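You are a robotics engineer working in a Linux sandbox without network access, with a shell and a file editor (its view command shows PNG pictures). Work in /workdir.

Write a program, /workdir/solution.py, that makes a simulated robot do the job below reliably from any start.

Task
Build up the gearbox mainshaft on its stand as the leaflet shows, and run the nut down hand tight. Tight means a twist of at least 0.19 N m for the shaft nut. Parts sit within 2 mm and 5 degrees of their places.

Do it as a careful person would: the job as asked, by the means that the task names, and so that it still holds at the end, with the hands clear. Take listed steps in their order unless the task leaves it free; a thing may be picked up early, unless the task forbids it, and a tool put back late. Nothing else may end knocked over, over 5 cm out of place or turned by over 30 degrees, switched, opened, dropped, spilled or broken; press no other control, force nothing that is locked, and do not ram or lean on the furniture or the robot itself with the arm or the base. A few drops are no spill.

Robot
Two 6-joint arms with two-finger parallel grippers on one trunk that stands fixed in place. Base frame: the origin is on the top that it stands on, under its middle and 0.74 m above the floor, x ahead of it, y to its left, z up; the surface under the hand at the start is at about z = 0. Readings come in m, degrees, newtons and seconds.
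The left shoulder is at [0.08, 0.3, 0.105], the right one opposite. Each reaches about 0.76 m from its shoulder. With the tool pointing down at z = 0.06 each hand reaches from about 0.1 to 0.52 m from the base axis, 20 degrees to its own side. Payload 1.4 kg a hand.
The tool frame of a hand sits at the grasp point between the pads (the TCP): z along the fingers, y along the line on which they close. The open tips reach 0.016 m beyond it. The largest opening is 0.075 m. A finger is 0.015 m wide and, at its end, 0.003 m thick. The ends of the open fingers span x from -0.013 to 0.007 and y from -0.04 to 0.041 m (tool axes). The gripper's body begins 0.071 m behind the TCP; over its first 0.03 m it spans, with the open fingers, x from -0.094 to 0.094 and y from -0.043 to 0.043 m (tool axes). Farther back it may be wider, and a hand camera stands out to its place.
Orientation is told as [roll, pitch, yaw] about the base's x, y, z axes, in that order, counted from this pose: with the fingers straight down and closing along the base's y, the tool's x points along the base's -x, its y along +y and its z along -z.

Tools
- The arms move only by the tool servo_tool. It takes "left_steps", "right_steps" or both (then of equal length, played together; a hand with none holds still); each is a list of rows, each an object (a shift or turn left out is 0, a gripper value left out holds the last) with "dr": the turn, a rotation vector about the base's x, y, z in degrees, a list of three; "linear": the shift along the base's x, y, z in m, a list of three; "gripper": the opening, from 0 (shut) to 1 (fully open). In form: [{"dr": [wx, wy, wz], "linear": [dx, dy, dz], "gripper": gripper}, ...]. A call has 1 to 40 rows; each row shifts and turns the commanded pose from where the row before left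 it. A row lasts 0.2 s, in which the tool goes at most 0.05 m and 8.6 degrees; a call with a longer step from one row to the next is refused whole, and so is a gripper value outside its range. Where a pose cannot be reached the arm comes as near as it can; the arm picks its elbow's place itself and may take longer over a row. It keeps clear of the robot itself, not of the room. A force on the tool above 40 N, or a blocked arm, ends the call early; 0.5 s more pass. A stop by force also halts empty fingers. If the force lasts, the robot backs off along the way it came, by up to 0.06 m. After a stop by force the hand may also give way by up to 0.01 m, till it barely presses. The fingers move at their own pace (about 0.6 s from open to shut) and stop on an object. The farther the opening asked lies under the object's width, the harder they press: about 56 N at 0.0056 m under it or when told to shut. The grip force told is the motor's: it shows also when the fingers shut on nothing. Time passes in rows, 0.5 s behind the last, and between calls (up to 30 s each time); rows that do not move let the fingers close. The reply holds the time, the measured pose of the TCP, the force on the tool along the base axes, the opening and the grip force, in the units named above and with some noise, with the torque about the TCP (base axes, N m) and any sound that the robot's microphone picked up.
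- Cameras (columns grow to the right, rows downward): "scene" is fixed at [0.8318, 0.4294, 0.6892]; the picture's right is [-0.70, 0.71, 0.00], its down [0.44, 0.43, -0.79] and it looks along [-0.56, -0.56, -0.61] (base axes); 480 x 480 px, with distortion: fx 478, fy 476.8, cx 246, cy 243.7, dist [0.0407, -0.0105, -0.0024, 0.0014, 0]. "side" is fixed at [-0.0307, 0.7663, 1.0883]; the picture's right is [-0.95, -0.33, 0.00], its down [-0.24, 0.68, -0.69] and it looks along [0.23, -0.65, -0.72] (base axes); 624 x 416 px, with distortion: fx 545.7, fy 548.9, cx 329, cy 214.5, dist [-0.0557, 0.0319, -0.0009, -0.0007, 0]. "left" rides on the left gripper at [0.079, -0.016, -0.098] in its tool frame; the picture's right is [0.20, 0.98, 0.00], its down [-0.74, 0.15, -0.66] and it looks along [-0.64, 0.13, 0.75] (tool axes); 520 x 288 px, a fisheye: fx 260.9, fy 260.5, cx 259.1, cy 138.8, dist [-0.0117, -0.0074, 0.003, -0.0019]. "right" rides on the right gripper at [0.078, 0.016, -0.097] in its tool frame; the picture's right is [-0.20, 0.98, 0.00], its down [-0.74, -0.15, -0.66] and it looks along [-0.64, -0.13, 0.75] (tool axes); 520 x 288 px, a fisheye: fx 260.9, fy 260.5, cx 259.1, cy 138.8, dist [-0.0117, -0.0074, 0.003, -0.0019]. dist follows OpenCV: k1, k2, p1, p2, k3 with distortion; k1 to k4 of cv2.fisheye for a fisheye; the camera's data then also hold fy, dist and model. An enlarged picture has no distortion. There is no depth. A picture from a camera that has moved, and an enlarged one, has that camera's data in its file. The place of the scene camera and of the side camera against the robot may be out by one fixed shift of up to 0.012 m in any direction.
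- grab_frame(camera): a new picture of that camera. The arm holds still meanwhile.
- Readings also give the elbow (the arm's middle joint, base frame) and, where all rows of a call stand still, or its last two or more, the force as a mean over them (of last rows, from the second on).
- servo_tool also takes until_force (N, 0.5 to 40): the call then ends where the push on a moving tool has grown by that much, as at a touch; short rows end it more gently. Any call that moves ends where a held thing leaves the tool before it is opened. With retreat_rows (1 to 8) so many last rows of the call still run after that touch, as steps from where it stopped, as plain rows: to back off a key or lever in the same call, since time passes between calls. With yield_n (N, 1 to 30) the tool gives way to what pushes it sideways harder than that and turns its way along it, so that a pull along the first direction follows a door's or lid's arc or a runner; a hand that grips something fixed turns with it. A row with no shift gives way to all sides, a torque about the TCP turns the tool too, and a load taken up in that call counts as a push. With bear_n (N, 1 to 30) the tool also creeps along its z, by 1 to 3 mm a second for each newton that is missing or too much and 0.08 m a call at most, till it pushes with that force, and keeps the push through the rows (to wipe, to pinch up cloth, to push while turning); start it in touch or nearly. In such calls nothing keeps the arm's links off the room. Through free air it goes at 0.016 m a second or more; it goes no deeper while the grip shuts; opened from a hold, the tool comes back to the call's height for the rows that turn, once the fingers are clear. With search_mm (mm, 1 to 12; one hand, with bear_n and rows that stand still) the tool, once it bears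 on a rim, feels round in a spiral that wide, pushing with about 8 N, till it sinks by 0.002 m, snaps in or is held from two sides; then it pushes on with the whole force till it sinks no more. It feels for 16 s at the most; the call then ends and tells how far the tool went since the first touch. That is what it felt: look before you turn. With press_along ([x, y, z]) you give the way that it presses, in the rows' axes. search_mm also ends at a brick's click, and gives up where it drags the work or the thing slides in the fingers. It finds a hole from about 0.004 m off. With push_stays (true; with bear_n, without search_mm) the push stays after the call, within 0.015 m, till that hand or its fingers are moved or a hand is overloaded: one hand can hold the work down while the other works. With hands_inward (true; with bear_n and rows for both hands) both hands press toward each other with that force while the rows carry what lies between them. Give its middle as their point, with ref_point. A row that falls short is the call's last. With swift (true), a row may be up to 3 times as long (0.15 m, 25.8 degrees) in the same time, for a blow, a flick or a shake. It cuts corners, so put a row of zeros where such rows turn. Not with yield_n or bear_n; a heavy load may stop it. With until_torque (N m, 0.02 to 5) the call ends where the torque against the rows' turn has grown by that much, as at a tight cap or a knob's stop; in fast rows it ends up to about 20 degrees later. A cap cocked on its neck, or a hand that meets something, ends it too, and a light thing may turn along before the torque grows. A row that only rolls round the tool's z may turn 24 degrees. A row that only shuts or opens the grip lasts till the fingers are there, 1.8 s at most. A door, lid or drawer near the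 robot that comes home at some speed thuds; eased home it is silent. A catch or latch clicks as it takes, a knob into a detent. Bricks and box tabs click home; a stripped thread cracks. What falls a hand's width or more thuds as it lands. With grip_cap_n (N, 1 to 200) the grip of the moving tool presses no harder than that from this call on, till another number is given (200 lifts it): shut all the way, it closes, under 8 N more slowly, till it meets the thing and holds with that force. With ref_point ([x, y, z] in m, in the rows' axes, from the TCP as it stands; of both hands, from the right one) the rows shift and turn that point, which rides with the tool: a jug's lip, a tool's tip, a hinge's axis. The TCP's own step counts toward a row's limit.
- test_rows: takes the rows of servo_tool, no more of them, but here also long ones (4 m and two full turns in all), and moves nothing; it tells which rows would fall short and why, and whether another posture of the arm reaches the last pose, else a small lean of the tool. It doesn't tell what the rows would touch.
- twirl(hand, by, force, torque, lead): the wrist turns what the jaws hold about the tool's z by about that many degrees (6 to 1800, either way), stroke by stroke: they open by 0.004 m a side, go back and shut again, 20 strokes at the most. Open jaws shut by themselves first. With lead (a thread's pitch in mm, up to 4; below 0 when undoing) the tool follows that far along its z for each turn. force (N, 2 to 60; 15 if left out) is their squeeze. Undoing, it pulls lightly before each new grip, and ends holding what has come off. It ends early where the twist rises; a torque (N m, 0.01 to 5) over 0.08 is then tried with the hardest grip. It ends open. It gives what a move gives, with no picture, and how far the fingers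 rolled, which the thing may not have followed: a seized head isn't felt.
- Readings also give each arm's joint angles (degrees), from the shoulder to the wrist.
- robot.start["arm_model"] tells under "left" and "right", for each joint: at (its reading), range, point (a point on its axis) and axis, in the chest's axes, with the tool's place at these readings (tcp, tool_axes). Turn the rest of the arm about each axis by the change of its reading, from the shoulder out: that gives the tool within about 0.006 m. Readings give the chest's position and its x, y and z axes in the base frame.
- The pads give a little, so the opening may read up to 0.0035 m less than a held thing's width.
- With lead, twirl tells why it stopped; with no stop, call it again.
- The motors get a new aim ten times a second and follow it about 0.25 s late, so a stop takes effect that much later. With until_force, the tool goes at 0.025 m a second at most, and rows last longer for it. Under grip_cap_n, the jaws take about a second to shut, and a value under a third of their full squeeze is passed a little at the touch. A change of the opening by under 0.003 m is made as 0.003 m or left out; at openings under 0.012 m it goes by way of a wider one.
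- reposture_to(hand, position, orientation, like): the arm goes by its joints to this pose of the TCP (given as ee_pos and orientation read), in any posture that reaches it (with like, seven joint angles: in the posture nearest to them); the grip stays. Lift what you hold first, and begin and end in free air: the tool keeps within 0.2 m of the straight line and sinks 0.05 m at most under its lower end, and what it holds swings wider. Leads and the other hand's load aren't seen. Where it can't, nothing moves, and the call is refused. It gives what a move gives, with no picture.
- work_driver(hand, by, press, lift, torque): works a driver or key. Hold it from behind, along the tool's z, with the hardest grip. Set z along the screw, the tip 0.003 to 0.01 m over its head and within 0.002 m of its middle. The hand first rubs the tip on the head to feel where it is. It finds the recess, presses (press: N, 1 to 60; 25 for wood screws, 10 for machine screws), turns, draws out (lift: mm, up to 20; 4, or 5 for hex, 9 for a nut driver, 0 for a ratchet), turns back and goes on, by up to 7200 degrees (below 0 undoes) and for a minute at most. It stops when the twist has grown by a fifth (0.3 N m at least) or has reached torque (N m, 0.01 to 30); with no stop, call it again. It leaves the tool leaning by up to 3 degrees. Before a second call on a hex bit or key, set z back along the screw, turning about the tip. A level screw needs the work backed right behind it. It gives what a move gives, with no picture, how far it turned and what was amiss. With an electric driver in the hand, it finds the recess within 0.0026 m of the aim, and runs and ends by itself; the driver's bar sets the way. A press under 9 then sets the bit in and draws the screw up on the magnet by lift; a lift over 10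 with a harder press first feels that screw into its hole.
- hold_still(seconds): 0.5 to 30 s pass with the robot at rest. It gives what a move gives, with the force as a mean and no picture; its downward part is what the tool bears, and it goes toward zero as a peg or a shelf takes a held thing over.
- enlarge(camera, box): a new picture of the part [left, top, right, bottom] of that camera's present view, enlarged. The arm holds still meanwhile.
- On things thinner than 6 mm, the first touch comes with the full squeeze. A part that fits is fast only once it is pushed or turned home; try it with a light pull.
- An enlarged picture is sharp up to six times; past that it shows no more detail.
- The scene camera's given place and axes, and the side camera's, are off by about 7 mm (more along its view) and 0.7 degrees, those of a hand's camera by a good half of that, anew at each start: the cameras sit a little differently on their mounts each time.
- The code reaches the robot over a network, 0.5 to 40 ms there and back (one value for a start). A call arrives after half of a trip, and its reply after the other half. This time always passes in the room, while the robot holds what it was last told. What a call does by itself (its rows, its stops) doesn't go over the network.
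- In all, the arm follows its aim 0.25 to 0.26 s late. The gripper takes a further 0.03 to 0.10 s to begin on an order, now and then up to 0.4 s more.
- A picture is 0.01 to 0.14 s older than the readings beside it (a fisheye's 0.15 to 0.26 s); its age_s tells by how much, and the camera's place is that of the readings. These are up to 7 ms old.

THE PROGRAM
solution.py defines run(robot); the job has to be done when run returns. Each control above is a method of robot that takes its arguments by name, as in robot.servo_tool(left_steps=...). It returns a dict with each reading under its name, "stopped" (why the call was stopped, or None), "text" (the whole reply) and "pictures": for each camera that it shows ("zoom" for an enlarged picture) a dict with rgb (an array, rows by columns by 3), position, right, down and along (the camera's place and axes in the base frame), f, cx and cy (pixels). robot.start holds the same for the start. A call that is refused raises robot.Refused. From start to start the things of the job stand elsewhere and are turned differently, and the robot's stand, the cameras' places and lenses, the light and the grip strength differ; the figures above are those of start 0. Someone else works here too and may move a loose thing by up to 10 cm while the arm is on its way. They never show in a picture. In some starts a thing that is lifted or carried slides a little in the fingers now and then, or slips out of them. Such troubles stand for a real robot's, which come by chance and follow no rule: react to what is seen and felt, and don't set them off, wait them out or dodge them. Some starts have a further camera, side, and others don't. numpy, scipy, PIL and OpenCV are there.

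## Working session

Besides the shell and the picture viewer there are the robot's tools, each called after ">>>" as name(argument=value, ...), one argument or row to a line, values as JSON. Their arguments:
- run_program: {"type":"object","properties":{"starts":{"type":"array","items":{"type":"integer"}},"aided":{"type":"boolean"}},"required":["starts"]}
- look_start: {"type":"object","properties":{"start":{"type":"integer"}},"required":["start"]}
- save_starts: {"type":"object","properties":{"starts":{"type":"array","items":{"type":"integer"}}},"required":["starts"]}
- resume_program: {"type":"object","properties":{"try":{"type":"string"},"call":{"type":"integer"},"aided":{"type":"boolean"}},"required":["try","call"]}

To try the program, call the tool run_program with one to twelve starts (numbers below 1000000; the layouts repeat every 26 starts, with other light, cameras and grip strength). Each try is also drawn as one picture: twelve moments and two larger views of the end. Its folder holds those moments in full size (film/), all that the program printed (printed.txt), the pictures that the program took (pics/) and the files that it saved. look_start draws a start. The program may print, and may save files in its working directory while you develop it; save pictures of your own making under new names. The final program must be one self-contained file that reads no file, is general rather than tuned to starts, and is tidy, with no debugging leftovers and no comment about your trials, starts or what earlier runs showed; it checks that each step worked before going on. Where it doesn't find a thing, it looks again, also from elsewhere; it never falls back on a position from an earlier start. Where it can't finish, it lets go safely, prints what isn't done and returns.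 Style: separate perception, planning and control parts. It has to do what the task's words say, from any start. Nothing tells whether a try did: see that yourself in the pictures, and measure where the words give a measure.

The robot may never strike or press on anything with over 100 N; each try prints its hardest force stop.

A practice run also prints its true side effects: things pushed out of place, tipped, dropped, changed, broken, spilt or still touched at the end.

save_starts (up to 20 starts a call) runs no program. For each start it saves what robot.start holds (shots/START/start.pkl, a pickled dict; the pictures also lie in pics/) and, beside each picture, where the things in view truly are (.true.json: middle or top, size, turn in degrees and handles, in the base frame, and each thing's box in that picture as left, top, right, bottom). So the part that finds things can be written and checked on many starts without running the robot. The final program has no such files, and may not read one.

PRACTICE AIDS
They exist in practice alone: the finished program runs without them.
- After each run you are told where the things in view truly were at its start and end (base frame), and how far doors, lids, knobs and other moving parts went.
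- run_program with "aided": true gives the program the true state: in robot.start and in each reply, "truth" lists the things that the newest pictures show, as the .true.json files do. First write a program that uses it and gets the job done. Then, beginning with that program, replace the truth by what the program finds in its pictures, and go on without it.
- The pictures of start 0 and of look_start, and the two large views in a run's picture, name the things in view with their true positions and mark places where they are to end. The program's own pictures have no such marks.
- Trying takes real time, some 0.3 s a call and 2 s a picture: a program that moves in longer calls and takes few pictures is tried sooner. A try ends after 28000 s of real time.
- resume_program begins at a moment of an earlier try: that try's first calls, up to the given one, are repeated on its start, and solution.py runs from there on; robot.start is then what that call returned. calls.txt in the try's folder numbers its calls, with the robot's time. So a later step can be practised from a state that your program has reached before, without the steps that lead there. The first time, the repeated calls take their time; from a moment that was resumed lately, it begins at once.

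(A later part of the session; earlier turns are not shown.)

```bash
cd /workdir && cat src/k_job.py src/l_carry.py
```

```text
# ======================================================================================
# Control: moving about and looking round
# ======================================================================================
class Worker:
    """The robot with all that it knows; part is the part in a hand, and hold its pose in the tool's axes."""

    def __init__(self, robot):
        self.rig, self.calibration = Rig(robot), Calibration()
        self.arms = {hand: Arm(self.rig, hand, self.calibration) for hand in HANDS}
        self.eyes = Eyes(self.rig, self.arms, self.calibration)
        self.bench = Bench(self.calibration)
        self.planner = Planner(self.bench, self.arms)
        self.part = self.hold = None
        self.hand = HANDS[0]

    @property
    def arm(self):
        """The arm at work."""
        return self.arms[self.hand]

    def go(self, hand, pose, pace=1.0):
        load = load_balls(self.part.kind, self.hold) if self.part and hand == self.hand else ()
        self.arms[hand].travel(self.planner.way(hand, pose, load), pace)

    def park(self, hand):
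        if np.linalg.norm(self.arms[hand].pose.p - self.planner.parking[hand].p) > 0.03:
            self.go(hand, self.planner.parking[hand])

    def take_turn(self, hand):
        self.park(other_hand(hand))
        self.hand = hand

    def visit(self, hand, pose):
        """Take an empty hand to a pose; tells whether it got there."""
        try:
            self.take_turn(hand)
            self.go(hand, pose)
        except Trouble:
            return False
        return True


class Scout(Worker):
    """Finds the stand, the leaflet and the parts."""

    def draw_back(self, hand):
        arm = self.arms[hand]
        if arm.width < FULL_OPENING - 3 * MM:
            arm.open(FULL_OPENING)
        self.eyes.find_mount(hand)
        arm.line(Pose(arm.pose.p + (-0.02, 0, 0.07), attitude(0, 18 * DEG)), 0.012, free=True)
        arm.line(self.planner.parking[hand], 0.015, free=True)

    def find_stand(self, views):
        """Look for the stand with each hand, which also tells how its camera leans; the pictures are added to the views."""
        for hand in HANDS:
            for lookout in [(40,), (20,), (60,), (0,), (80,), (30, 0.26, 0.21, 20), (55, 0.26, 0.21, 20)]:
                if self.visit(hand, raised_pose(hand, *lookout)):
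                    views.append(self.eyes.picture(hand))
                    if self.eyes.find_stand(hand, views[-1], self.bench.stand_found):
                        self.bench.stand_found = True
                        break
        if not self.bench.stand_found:
            raise Trouble("the stand is not to be seen")
        self.bench.unseen = 0.045

    def study_stand(self, hand):
        """Measure the stand from three sides, to learn the arm's errors and how the shaft's splines lie."""
        for swerve in np.array([0, 35, -35]) * DEG:
            pose = self.planner.viewpoint(hand, self.bench.stand(UP * 0.07), swerve, (0.24, 0.28, 0.33))
            if pose and self.visit(hand, pose):
                view = self.eyes.close_up(hand, stand_outline(self.bench.stand), 16)
                stand, match = self.eyes.stand(view, STAND)
                if match > GOOD_MATCH:
                    turned, lead = best_phase(view, SHAFT_SPLINES, stand, (0, np.pi / 2))
                    self.bench.spline_votes += lead * np.cos(2 * (turned.yaw - stand.yaw))

    def look_over(self, sightings, reach=0.6):
        """Add the round things that the working hand's camera shows, and that are not known yet, to the sightings."""
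        blockers = self.bench.blockers()
        for place in round_spots(self.eyes.picture(self.hand), blockers, reach):
            earlier = [other for other in sightings if np.linalg.norm(other.place - place) < 0.035]
            if self.bench.explains(place) or any(other.clear for other in earlier):
                continue
            view = self.eyes.close_up(self.hand, outline(Pose(place), 0.04, -0.025, 0.015), 4)
            sighting = identify(view, place, {kind: self.bench.rest(kind, place) for kind in KINDS}, blockers)
            if all(sighting.lead > other.lead for other in earlier):
                sightings[:] = [other for other in sightings if other not in earlier] + [sighting]
        return assign(sightings, self.bench.unfitted())

    def note(self, found):
        """Take over where parts were sighted; a part that has a place keeps it unless it was clearly seen elsewhere."""
        changed = [kind for kind, sighting in found.items()
                   if self.bench.parts[kind].pose is None or (sighting.clear and sighting.kind is kind)]
        for kind in changed:
            self.bench.parts[kind].lies_at(found[kind].poses[kind], 5 * MM)
        return changed

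    def search(self, kinds, around=None):
        """Look over the bench, first round this place, till these parts are found; tells whether they were."""
        need = np.ones(len(BENCH_CELLS)) if around is None else np.exp(-np.linalg.norm(BENCH_CELLS - around, axis=1) / 0.08) + 0.003
        lookouts, blockers, sightings, found = self.planner.lookouts(), self.bench.blockers(), [], {}
        covers = np.array([oversight(self.eyes.preview(hand, pose), BENCH_CELLS, blockers) for hand, pose in lookouts])
        for look in range(min(26, len(lookouts))):
            missing = any(kind not in found for kind in kinds)
            unclear = [found[kind].place for kind in kinds if kind in found and not found[kind].clear and look < 18]
            if not missing and not unclear:
                break
            wanted = need * missing / need.sum()
            for place in unclear:
                wanted[np.linalg.norm(BENCH_CELLS - place, axis=1).argmin()] += 0.05
            effort = [1 + 2 * np.linalg.norm(pose.p - self.arms[hand].pose.p) for hand, pose in lookouts]
            k = (covers @ wanted / effort).argmax()
            if self.visit(*lookouts[k]):
                need, found = need * (1 - covers[k]), self.look_over(sightings)
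            covers[k] = 0
        self.note(found)
        return all(kind in found for kind in kinds)

    def find_again(self, part):
        """Look for a part that is not where it was; if need be, for all loose parts anew."""
        if not self.search([part.kind], part.last_place):
            for other in self.bench.loose():
                other.lose()
            self.bench.unseen = 0.045
            self.search(self.bench.unfitted())
            self.bench.unseen = 0
        if part.pose is None:
            raise Trouble(f"the {part.kind.name} is not to be seen")

    def get_ready(self):
        views = []
        for hand in HANDS:
            self.draw_back(hand)
            views.append(self.eyes.picture(hand))
        self.find_stand(views)
        for hand in HANDS:
            self.study_stand(hand)
        leaflet, share = find_leaflet(views)
        if share > 0.35:
            self.bench.leaflet = leaflet
            self.planner.choose_parking()
        self.search(KINDS)
        on_board = [self.bench.parts[kind].pose for kind in (WASHER, LOWER_RING, UPPER_RING)]
        if all(on_board):
            self.bench.board = board_pose(*(pose.p for pose in on_board))
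        self.bench.unseen = 0
# ======================================================================================
# Control: taking parts and setting them down
# ======================================================================================
class Carrier(Scout):
    """Picks parts up, watches them in the hand, and hands them over by way of the bench."""

    def see_part(self, part):
        """The picture of a loose part, and its pose as seen from where the camera is believed to be."""
        view = self.eyes.close_up(self.hand, outline(part.pose, part.kind.shape.radius + 2 * part.doubt, 0, part.kind.height))
        pose, match = self.eyes.loose_part(view, part.kind, part.pose, part.doubt)
        if match <= part.kind.least_match:
            part.lose()
            raise Trouble(f"the {part.kind.name} is not where it was")
        part.lies_at(Pose((*pose.p[:2], part.pose.p[2]), turn(UP * pose.yaw)), 1.5 * MM)
        return view, pose

    def held_outline(self):
        return outline(self.arm.pose @ self.hold, self.part.kind.shape.radius + 2 * MM, -3 * MM, self.part.kind.height + 2 * MM)

    def see_held(self, view, blockers=()):
        """Measure how the part sits in the fingers; it may have slid."""
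        kind = self.part.kind
        if not self.grips(kind):
            raise Trouble(f"the {kind.name} has left the fingers")
        hold, match = self.eyes.held_part(view, self.hand, kind, self.hold, blockers)
        if match <= 0.9 * kind.least_match:
            raise Trouble(f"the {kind.name} is not seen in the hand")
        pitch = 2 * np.pi / max(kind.shape.symmetry, 1)
        self.hold = hold.spun(np.round((hold.inv @ self.hold).yaw / pitch) * pitch)

    def grips(self, kind):
        return 0.8 * kind.width < self.arm.width < kind.width + 2.5 * MM

    def close_on(self, part, pose):
        """Shut the fingers on the part, which is at this pose."""
        hold = self.arm.pose.inv @ pose
        hold.p[1] = 0
        self.arm.grip(0)
        if not self.grips(part.kind):
            raise Trouble(f"the fingers did not close on the {part.kind.name}")
        self.part, self.hold = part, hold
        part.lose()

    def pick(self, part, grasp):
        self.take_turn(grasp.hand)
        arm, kind = self.arm, part.kind
        arm.open(grasp.opening)
        tool = grasp_pose(kind, part.pose.p, grasp.facing, grasp.lean)
        self.go(arm.hand, drawn_back(kind, tool, STANDOFF))
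        if self.note(self.look_over([], 0.3)):
            raise Changed("a part has been moved")
        view, first = self.see_part(part)
        if kind is HUB:
            first = best_phase(view, HUB_BORE, first, np.array([0, 20, 40]) * DEG)[0]
        facing = grasp.facing + (wrap(first.yaw + NUT_FLATS - grasp.facing, 60 * DEG) if kind is NUT else 0)
        tool = grasp_pose(kind, first.p, facing, grasp.lean)
        arm.line(drawn_back(kind, tool, 3 * MM), free=True)
        _, pose = self.see_part(part)
        tool = grasp_pose(kind, pose.p, facing, grasp.lean)
        arm.settle(drawn_back(kind, tool), across=1.2 * MM, along=2 * MM, angle=DEG)
        arm.line(tool.shifted(UP * 1.5 * MM), 4 * MM, free=True)
        arm.settle(tool, (0, 0, PAD_MIDDLE), 0.9 * MM, 0.7 * MM, 0.7 * DEG)
        if kind is HUB:
            pose = pose.spun(np.round((pose.inv @ first).yaw / (20 * DEG)) * 20 * DEG)
        self.close_on(part, pose)
        arm.line(lifted(arm.pose), free=True)
        self.see_held(self.eyes.close_up(arm.hand, self.held_outline()))

    def put_down(self, place, facing):
        arm, part = self.arm, self.part
        tool = on_shaft(Pose(R=attitude(facing, self.lean)), self.hold, Pose(place), 0)
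        self.go(arm.hand, tool.shifted(UP * LIFT), 0.6)
        self.see_held(self.eyes.close_up(arm.hand, self.held_outline()))
        tool = on_shaft(tool, self.hold, Pose(place), 0)
        arm.line(tool.shifted(UP * 8 * MM), 4 * MM, free=True)
        arm.settle(tool.shifted(UP * 4 * MM), self.hold.p, 3 * MM, 2 * MM, 1.5 * DEG)
        arm.line(arm.pose.shifted(-UP * 7 * MM), 2 * MM)
        part.lies_at(Pose((*(arm.pose @ self.hold).p[:2], place[2])), 4 * MM)
        self.open_hand()
        arm.line(arm.pose.shifted(-arm.pose.axis * 0.05), free=True)
        self.see_part(part)

    @property
    def lean(self):
        """How far the hand leans when the part in it is level."""
        return np.arctan2(-self.hold.axis[0], -self.hold.axis[2])

    def open_hand(self, opening=None):
        self.arm.open(opening)
        self.part = self.hold = None

    def fetch(self, part):
        """Get the part into a hand that can fit it."""
        if part.pose is None:
            self.find_again(part)
        grasp, place, facing = self.planner.fetching(part)
        try:
            self.pick(part, grasp)
        except Trouble:
            part.failed.append(grasp)
            raise
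        if place is not None:
            self.put_down(place, facing)
            self.fetch(part)
```

```bash
cd /workdir && cat src/m_fit.py src/n_nut.py
```

```text
# ======================================================================================
# Control: fitting a part on the shaft
# ======================================================================================
ENTRIES = {WASHER: 99 * MM, LARGE_CAGE: 99 * MM, LARGE_GEAR: 83 * MM, LOWER_RING: 83 * MM, HUB: 99 * MM, SLEEVE: 99 * MM,
           UPPER_RING: 101.5 * MM, SMALL_GEAR: 125 * MM}
TIP_FLOORS = {LOWER_RING: 77 * MM, UPPER_RING: 103 * MM}
WASHER_REACH = 72 * MM
SPLINE_PITCH = {HUB: 60 * DEG, SLEEVE: 20 * DEG}


class Fitter(Carrier):
    """Brings the held part down the shaft, and checks where it sits."""

    def sight(self, level):
        """Measure the held part and the shaft in one picture; level is the height of what the part meets next. Returns the stand's pose."""
        stand, stack = self.bench.stand, self.bench.stack
        view = self.eyes.close_up(self.hand, np.vstack([self.held_outline(), outline(stand, 0.02, level - 0.035, level)]))
        self.see_held(view, [(stack, stand)])
        stand, match = self.eyes.stand(view, stack, [(self.part.kind.shape, self.arm.pose @ self.hold)])
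        if match <= FAIR_MATCH and level >= SHAFT_TOP:
            raise Trouble("the shaft is not seen from the hand")
        return stand

    def height(self, stand):
        return stand.inv((self.arm.pose @ self.hold).p)[2]

    def mating_turn(self, stand):
        """The least turn about the shaft that puts the held part's splines into the gaps."""
        kind, yaw = self.part.kind, (stand.inv @ self.arm.pose @ self.hold).yaw
        if kind not in SPLINE_PITCH:
            return 0.0
        wanted = self.bench.parts[HUB].seen.yaw + 10 * DEG if kind is SLEEVE else 30 * DEG * (self.bench.spline_votes > 0)
        return wrap(wanted - yaw, SPLINE_PITCH[kind])

    def line_up(self, level, across, trust=6 * MM):
        """Bring the held part onto the shaft's axis, just over this level; it is looked at again after a move longer than trust."""
        arm = self.arm
        for _ in range(4):
            stand = self.sight(level)
            goal = on_shaft(arm.pose, self.hold, stand, level + 3 * MM, self.mating_turn(stand))
            change = goal.minus(arm.pose)
            if max(np.linalg.norm(change[:3]) / (7 * MM), np.linalg.norm(change[3:]) / (3 * DEG)) > 1:
                arm.line(goal.shifted(UP * MM), 4 * MM, free=True)
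            settled = arm.settle(goal, self.hold.p, across, 2.8 * MM, (1.5 if self.part.kind in RINGS else 0.8) * DEG)
            if settled and np.linalg.norm(change[:2]) < trust and np.linalg.norm(change[3:]) < 5 * DEG:
                break
        return stand

    def lower(self, stand, height):
        """Down the shaft's axis, till the part is at this height or is held up."""
        top = self.height(stand)
        foot, overshoot = self.arm.pose.shifted(-stand.axis * top), 0.0
        levels = np.linspace(top, height, int(max(top - height, 0) / 0.014) + 2)
        for upper, under in zip(levels, levels[1:]):
            stop = self.arm.line(foot.shifted(stand.axis * (under + overshoot)), 2.5 * MM, foot.shifted(stand.axis * (upper + overshoot)))
            if stop or self.height(stand) > under + 4 * MM:
                break
            overshoot = max(overshoot + under - self.height(stand), 0)

    def press(self, stand, force):
        """Push the held part down with a force that grows to this one, till it sinks no more."""
        tool, level, push = on_shaft(self.arm.pose, self.hold, stand, 0), self.height(stand), min(8.0, force)
        with suppress(Trouble):
            for _ in range(25):
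                stop = self.arm.bear(tool.shifted(stand.axis * level), self.hold.p, -stand.axis * push, -stand.axis * 3 * MM)
                sunk, level = level - self.height(stand), self.height(stand)
                if stop or (push == force and sunk < MM):
                    break
                push = min(push + 5 * (sunk < 3 * MM), force)
        for _ in range(1 + (force > LIGHT_PUSH)):
            self.arm.bear(tool.shifted(stand.axis * self.height(stand)), self.hold.p, np.zeros(3))

    def wriggle(self, stand):
        """Circle and turn a part that has caught, pushing lightly, till it sinks."""
        level, tool = self.height(stand), self.arm.pose
        reach = SPLINE_PITCH.get(self.part.kind, 8 * DEG) / 2 + 2 * DEG
        corners = np.array([0, 5 * DEG, -5 * DEG, reach, -reach, 0])
        spins = np.concatenate([np.arange(a, b, np.sign(b - a) * DEG) for a, b in zip(corners, corners[1:])])
        poses = [on_shaft(tool, self.hold, stand, level, spin).shifted(heading(0.7 * k) * min(0.5 + 0.08 * k, 2.5) * MM) for k, spin in enumerate(spins)]
        for first in range(0, len(poses) - 1, 4):
            if self.arm.glide(poses[first:first + 5], push=(self.hold.p, -stand.axis * 5)) or self.height(stand) < level - 2.5 * MM:
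                break
        self.arm.bear(on_shaft(self.arm.pose, self.hold, stand, self.height(stand)), self.hold.p, np.zeros(3))

    def sink(self, stand, height, force=0):
        """Bring the part down to this height, and push it there with this force; tells whether it got there."""
        for attempt in range(3):
            if attempt:
                stand = self.sight(self.height(stand))
                if self.height(stand) < height + 2 * MM:
                    return True
                self.wriggle(stand)
            self.lower(stand, height)
            if force:
                self.press(stand, force)
            if self.height(stand) < height + 3.5 * MM:
                return True
        return False

    def come_over_shaft(self, facing):
        """Carry the held part to just over the shaft's end; returns the stand's pose."""
        self.go(self.hand, on_shaft(Pose(R=attitude(facing, self.lean)), self.hold, self.bench.stand, SHAFT_TOP + 0.014), 0.6)
        return self.line_up(SHAFT_TOP, 1.2 * MM if self.part.kind in ENTRIES else 0.8 * MM)

    def thread_on(self):
        kind = self.part.kind
        approach = self.planner.approach(self.hand, kind, self.lean)
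        if approach is None:
            raise Trouble(f"the {kind.name} cannot be brought over the shaft")
        self.seat(self.come_over_shaft(approach.facing))

    def seat(self, stand):
        """From wherever the held part is on the shaft down to its seat, or to where it can slide home by itself."""
        kind = self.part.kind
        if kind in RINGS or (kind in ENTRIES and self.height(stand) > ENTRIES[kind] - 3 * MM):
            if not self.sink(stand, ENTRIES[kind] + 6 * MM):
                raise Trouble(f"the {kind.name} does not go down the shaft")
            stand = self.line_up(ENTRIES[kind], 0.8 * MM, 1.5 * MM if kind in RINGS else 6 * MM)
        if lowest_height(self.hold) > kind.seat + 6 * MM and kind not in RINGS:
            self.sink(stand, lowest_height(self.hold))
        elif kind not in RINGS:
            self.sink(stand, kind.seat + 0.5 * MM, PUSHES.get(kind, LIGHT_PUSH))

    def let_go(self):
        """Leave the held part on the shaft."""
        self.arm.relax()
        self.part.level = self.height(self.bench.stand)
        self.open_hand(grasp_opening(self.part.kind))
        self.back_off()

    def back_off(self):
        tool = self.arm.pose
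        self.arm.line(tool.shifted(-tool.axis * 0.03 - unit(tool.axis * (1, 1, 0)) * 0.035), 8 * MM, free=True)

    def see_fitted(self, kind):
        """The stand's pose, a part's pose on it, and how well that matches."""
        stand, stack = self.bench.stand, self.bench.stack
        level = self.bench.parts[kind].level or kind.seat
        view = self.eyes.close_up(self.hand, outline(stand, 0.036, kind.seat - 0.03, max(level, kind.seat) + kind.height + 0.025))
        stand, _ = self.eyes.stand(view, stack, [(kind.shape, stand @ Pose(UP * z)) for z in (kind.seat, level)])
        return stand, *self.eyes.part_on_shaft(view, kind, stand, stack)

    def find_on_shaft(self, part, here=True):
        """See where a part sits on the shaft, from where the hand is and, unless it is plainly home, from elsewhere."""
        kind, seen = part.kind, [self.see_fitted(part.kind)] if here else []
        for swerve in np.array([25, -25]) * DEG:
            if any(match > kind.least_match and is_home(kind, pose) for _, pose, match in seen):
                break
            pose = self.planner.viewpoint(self.hand, self.bench.stand(UP * (kind.seat + 0.02)), swerve, (0.2, 0.24, 0.28))
            if pose and self.visit(self.hand, pose):
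                seen.append(self.see_fitted(kind))
        _, pose, match = max(seen, key=lambda sight: sight[2] + 0.05 * is_home(kind, sight[1]), default=(None, None, 0))
        if match > kind.least_match:
            part.seen, part.level = pose, pose.p[2]
        elif part.level and part.level > SHAFT_TOP - 0.012:
            part.lose()

    def take_on_shaft(self, part, facing, lean):
        """Grip a part that sits on the shaft; returns the stand's pose."""
        arm, kind = self.arm, part.kind
        arm.open(grasp_opening(kind))
        tool = grasp_pose(kind, self.bench.stand(UP * part.level), facing, lean)
        self.go(arm.hand, tool.shifted(-tool.axis * 0.03 - heading(facing) * 0.035))
        stand, pose, match = self.see_fitted(kind)
        if match <= 0.8 * kind.least_match:
            raise Trouble(f"the {kind.name} is not seen on the shaft")
        tool = grasp_pose(kind, stand(pose.p), facing, lean)
        tool = tool.shifted(UP * (max(pose.p[2], lowest_height(tool.inv @ stand @ pose), TIP_FLOORS.get(kind, 0) - kind.tips) - pose.p[2]))
        arm.line(tool.shifted(UP * MM), 4 * MM, free=True)
        arm.settle(tool, (0, 0, PAD_MIDDLE), 1.2 * MM, 1.2 * MM, 1.2 * DEG)
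        self.close_on(part, stand @ pose)
        return self.sight(pose.p[2])

    def fit(self, part):
        """Take a part from wherever it is to its seat."""
        if is_fitted(part):
            return
        if part.level:
            approach = self.planner.best_at_shaft(part.kind)
            self.take_turn(approach.hand)
            self.seat(self.take_on_shaft(part, approach.facing, approach.lean))
        else:
            if self.part is None:
                self.fetch(part)
            self.thread_on()
        self.let_go()
        self.find_on_shaft(part)
        if not is_fitted(part):
            raise Trouble(f"the {part.kind.name} is not seen on its seat")


def is_fitted(part):
    """A washer that has caught below the fingers' reach is pressed home by the needle bearing, whose seat then shows it."""
    return part.home or (part.kind is WASHER and part.seen is not None and part.level < WASHER_REACH)
# ======================================================================================
# Control: the nut, and the whole job
# ======================================================================================
TIGHT = 0.42
NUT_RUNNING = 0.08
ATTEMPTS = 7


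class Builder(Fitter):
    """Fits the parts in their order, runs the nut down, and recovers from what goes wrong."""

    def nut_pose(self, stand, height, facing, lean):
        return grasp_pose(NUT, stand(UP * height), facing, lean)

    def stroke(self, stand, height, last, lean):
        """Turn the held nut clockwise till the hand faces the last way; returns the twist (N m) that it met beyond running free."""
        arm, first = self.arm, facing_of(self.arm.pose)
        last = first + wrap(last - first)
        middle, twists = self.nut_pose(stand, 0, 0, lean).inv(stand.p), []
        step = 45 * DEG if height > NUT.seat + 1.6 * MM else 10 * DEG
        while first > last + DEG and max(twists, default=0) < TIGHT:
            goal = max(first - (5 * DEG if twists and twists[-1] > 0.12 else step), last)
            stop = arm.glide([self.nut_pose(stand, height, a, lean) for a in np.linspace(first, goal, int((first - goal) / (5 * DEG)) + 2)],
                             push=(middle, -UP * 3))
            twists.append(arm.twist_about(middle) - NUT_RUNNING)
            first = goal if not stop else last
        arm.bear(self.nut_pose(stand, height, facing_of(arm.pose), lean), middle, np.zeros(3))
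        return max(twists, default=0)

    def run_nut_down(self, part):
        """Stroke by stroke, with a look at the nut after each, till it is tight on its seat."""
        twist = 0.0
        if part.level:
            sweep = self.planner.best_at_shaft(NUT)
            self.take_turn(sweep.hand)
            self.arm.open(grasp_opening(NUT))
            tool = self.nut_pose(self.bench.stand, part.level, sweep.first, sweep.lean)
            self.go(self.hand, tool.shifted(UP * 0.03))
        else:
            if self.part is None:
                self.fetch(part)
            sweep = self.planner.sweep(self.hand, self.lean)
            if sweep is None:
                raise Trouble("the nut cannot be turned from there")
            stand = self.come_over_shaft(sweep.first)
            self.lower(stand, SHAFT_TOP - 3 * MM)
            part.level = SHAFT_TOP
            twist = self.stroke(stand, SHAFT_TOP - MM, sweep.last, sweep.lean)
        arm, levels = self.arm, []
        while True:
            if self.part:
                self.open_hand(grasp_opening(NUT))
                arm.glide([self.nut_pose(stand, part.level + MM, a, sweep.lean)
                           for a in np.linspace(facing_of(arm.pose), facing_of(arm.pose) + wrap(sweep.first - facing_of(arm.pose)), 22)], free=True)
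            stand, pose, match = self.see_fitted(NUT)
            if match <= NUT.least_match:
                raise Trouble("the nut is not seen on the shaft")
            part.seen, part.level = pose, pose.p[2]
            levels.append(part.level)
            if twist >= TIGHT and part.home:
                return self.back_off()
            if len(levels) > 6 and levels[-1] > levels[-7] - 0.6 * MM or len(levels) > 70:
                raise Trouble("the nut does not run down")
            facing = sweep.first - ((sweep.first - (stand @ pose).yaw - NUT_FLATS + SWEEP_SPARE) % (60 * DEG) - SWEEP_SPARE)
            tool = self.nut_pose(stand, part.level, facing, sweep.lean)
            if np.linalg.norm(tool.minus(arm.pose) / ([5 * MM] * 3 + [5 * DEG] * 3)) > 1:
                arm.line(tool.shifted(UP * MM), free=True)
            arm.settle(tool, tool.inv(stand(UP * part.level)), 1.2 * MM, angle=DEG)
            self.close_on(part, stand @ pose)
            part.level = levels[-1]
            twist = self.stroke(stand, part.level, sweep.last, sweep.lean)

    def recover(self, part):
        """After a step that failed: let go where that is safe, draw back, and find out where the part is."""
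        self.arm.relax()
        held = self.part is not None and self.grips(part.kind)
        place = self.bench.stand.inv((self.arm.pose @ self.hold).p if self.part else self.arm.pose.p)
        at_shaft = np.hypot(*place[:2]) < 0.03
        if held and at_shaft and place[2] < SHAFT_TOP - 3 * MM:
            self.let_go()
        elif held:
            self.arm.withdraw(0.02)
            return self.put_down(*self.planner.resting_place(self.hand, part, self.lean))
        else:
            if self.part:
                part.last_place = self.arm.pose.p * (1, 1, 0)
            self.open_hand()
            if at_shaft:
                self.back_off()
            elif self.arm.pose.p[2] < 0.07:
                self.arm.withdraw()
        lost_there = part.pose is None and part.last_place is not None and np.hypot(*self.bench.stand.inv(part.last_place)[:2]) < 0.04
        if part.level or lost_there:
            self.find_on_shaft(part, at_shaft)

    def mount(self, part):
        for _ in range(ATTEMPTS):
            try:
                self.run_nut_down(part) if part.kind is NUT else self.fit(part)
                return self.bench.fit(part)
            except Changed:
                continue
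            except Trouble as trouble:
                print(f"{trouble}; trying again")
            try:
                self.recover(part)
            except Trouble as trouble:
                print(f"{trouble} while recovering")
        raise Hopeless(f"the {part.kind.name} could not be fitted")

    def stand_down(self):
        """Let go of what is held, and take both hands clear."""
        for step in (lambda: self.part and self.recover(self.part), lambda: self.park(self.hand), lambda: self.park(other_hand(self.hand))):
            try:
                step()
            except Trouble as trouble:
                print(f"{trouble} while drawing back")

    def build(self):
        try:
            self.get_ready()
            for kind in self.bench.unfitted():
                self.mount(self.bench.parts[kind])
            print("The mainshaft is built up and its nut is tight.")
        except (Trouble, Hopeless) as trouble:
            print(f"Stopped: {trouble}. Not fitted: {', '.join(kind.name for kind in self.bench.unfitted())}.")
        finally:
            self.stand_down()


def run(robot):
    Builder(robot).build()
```

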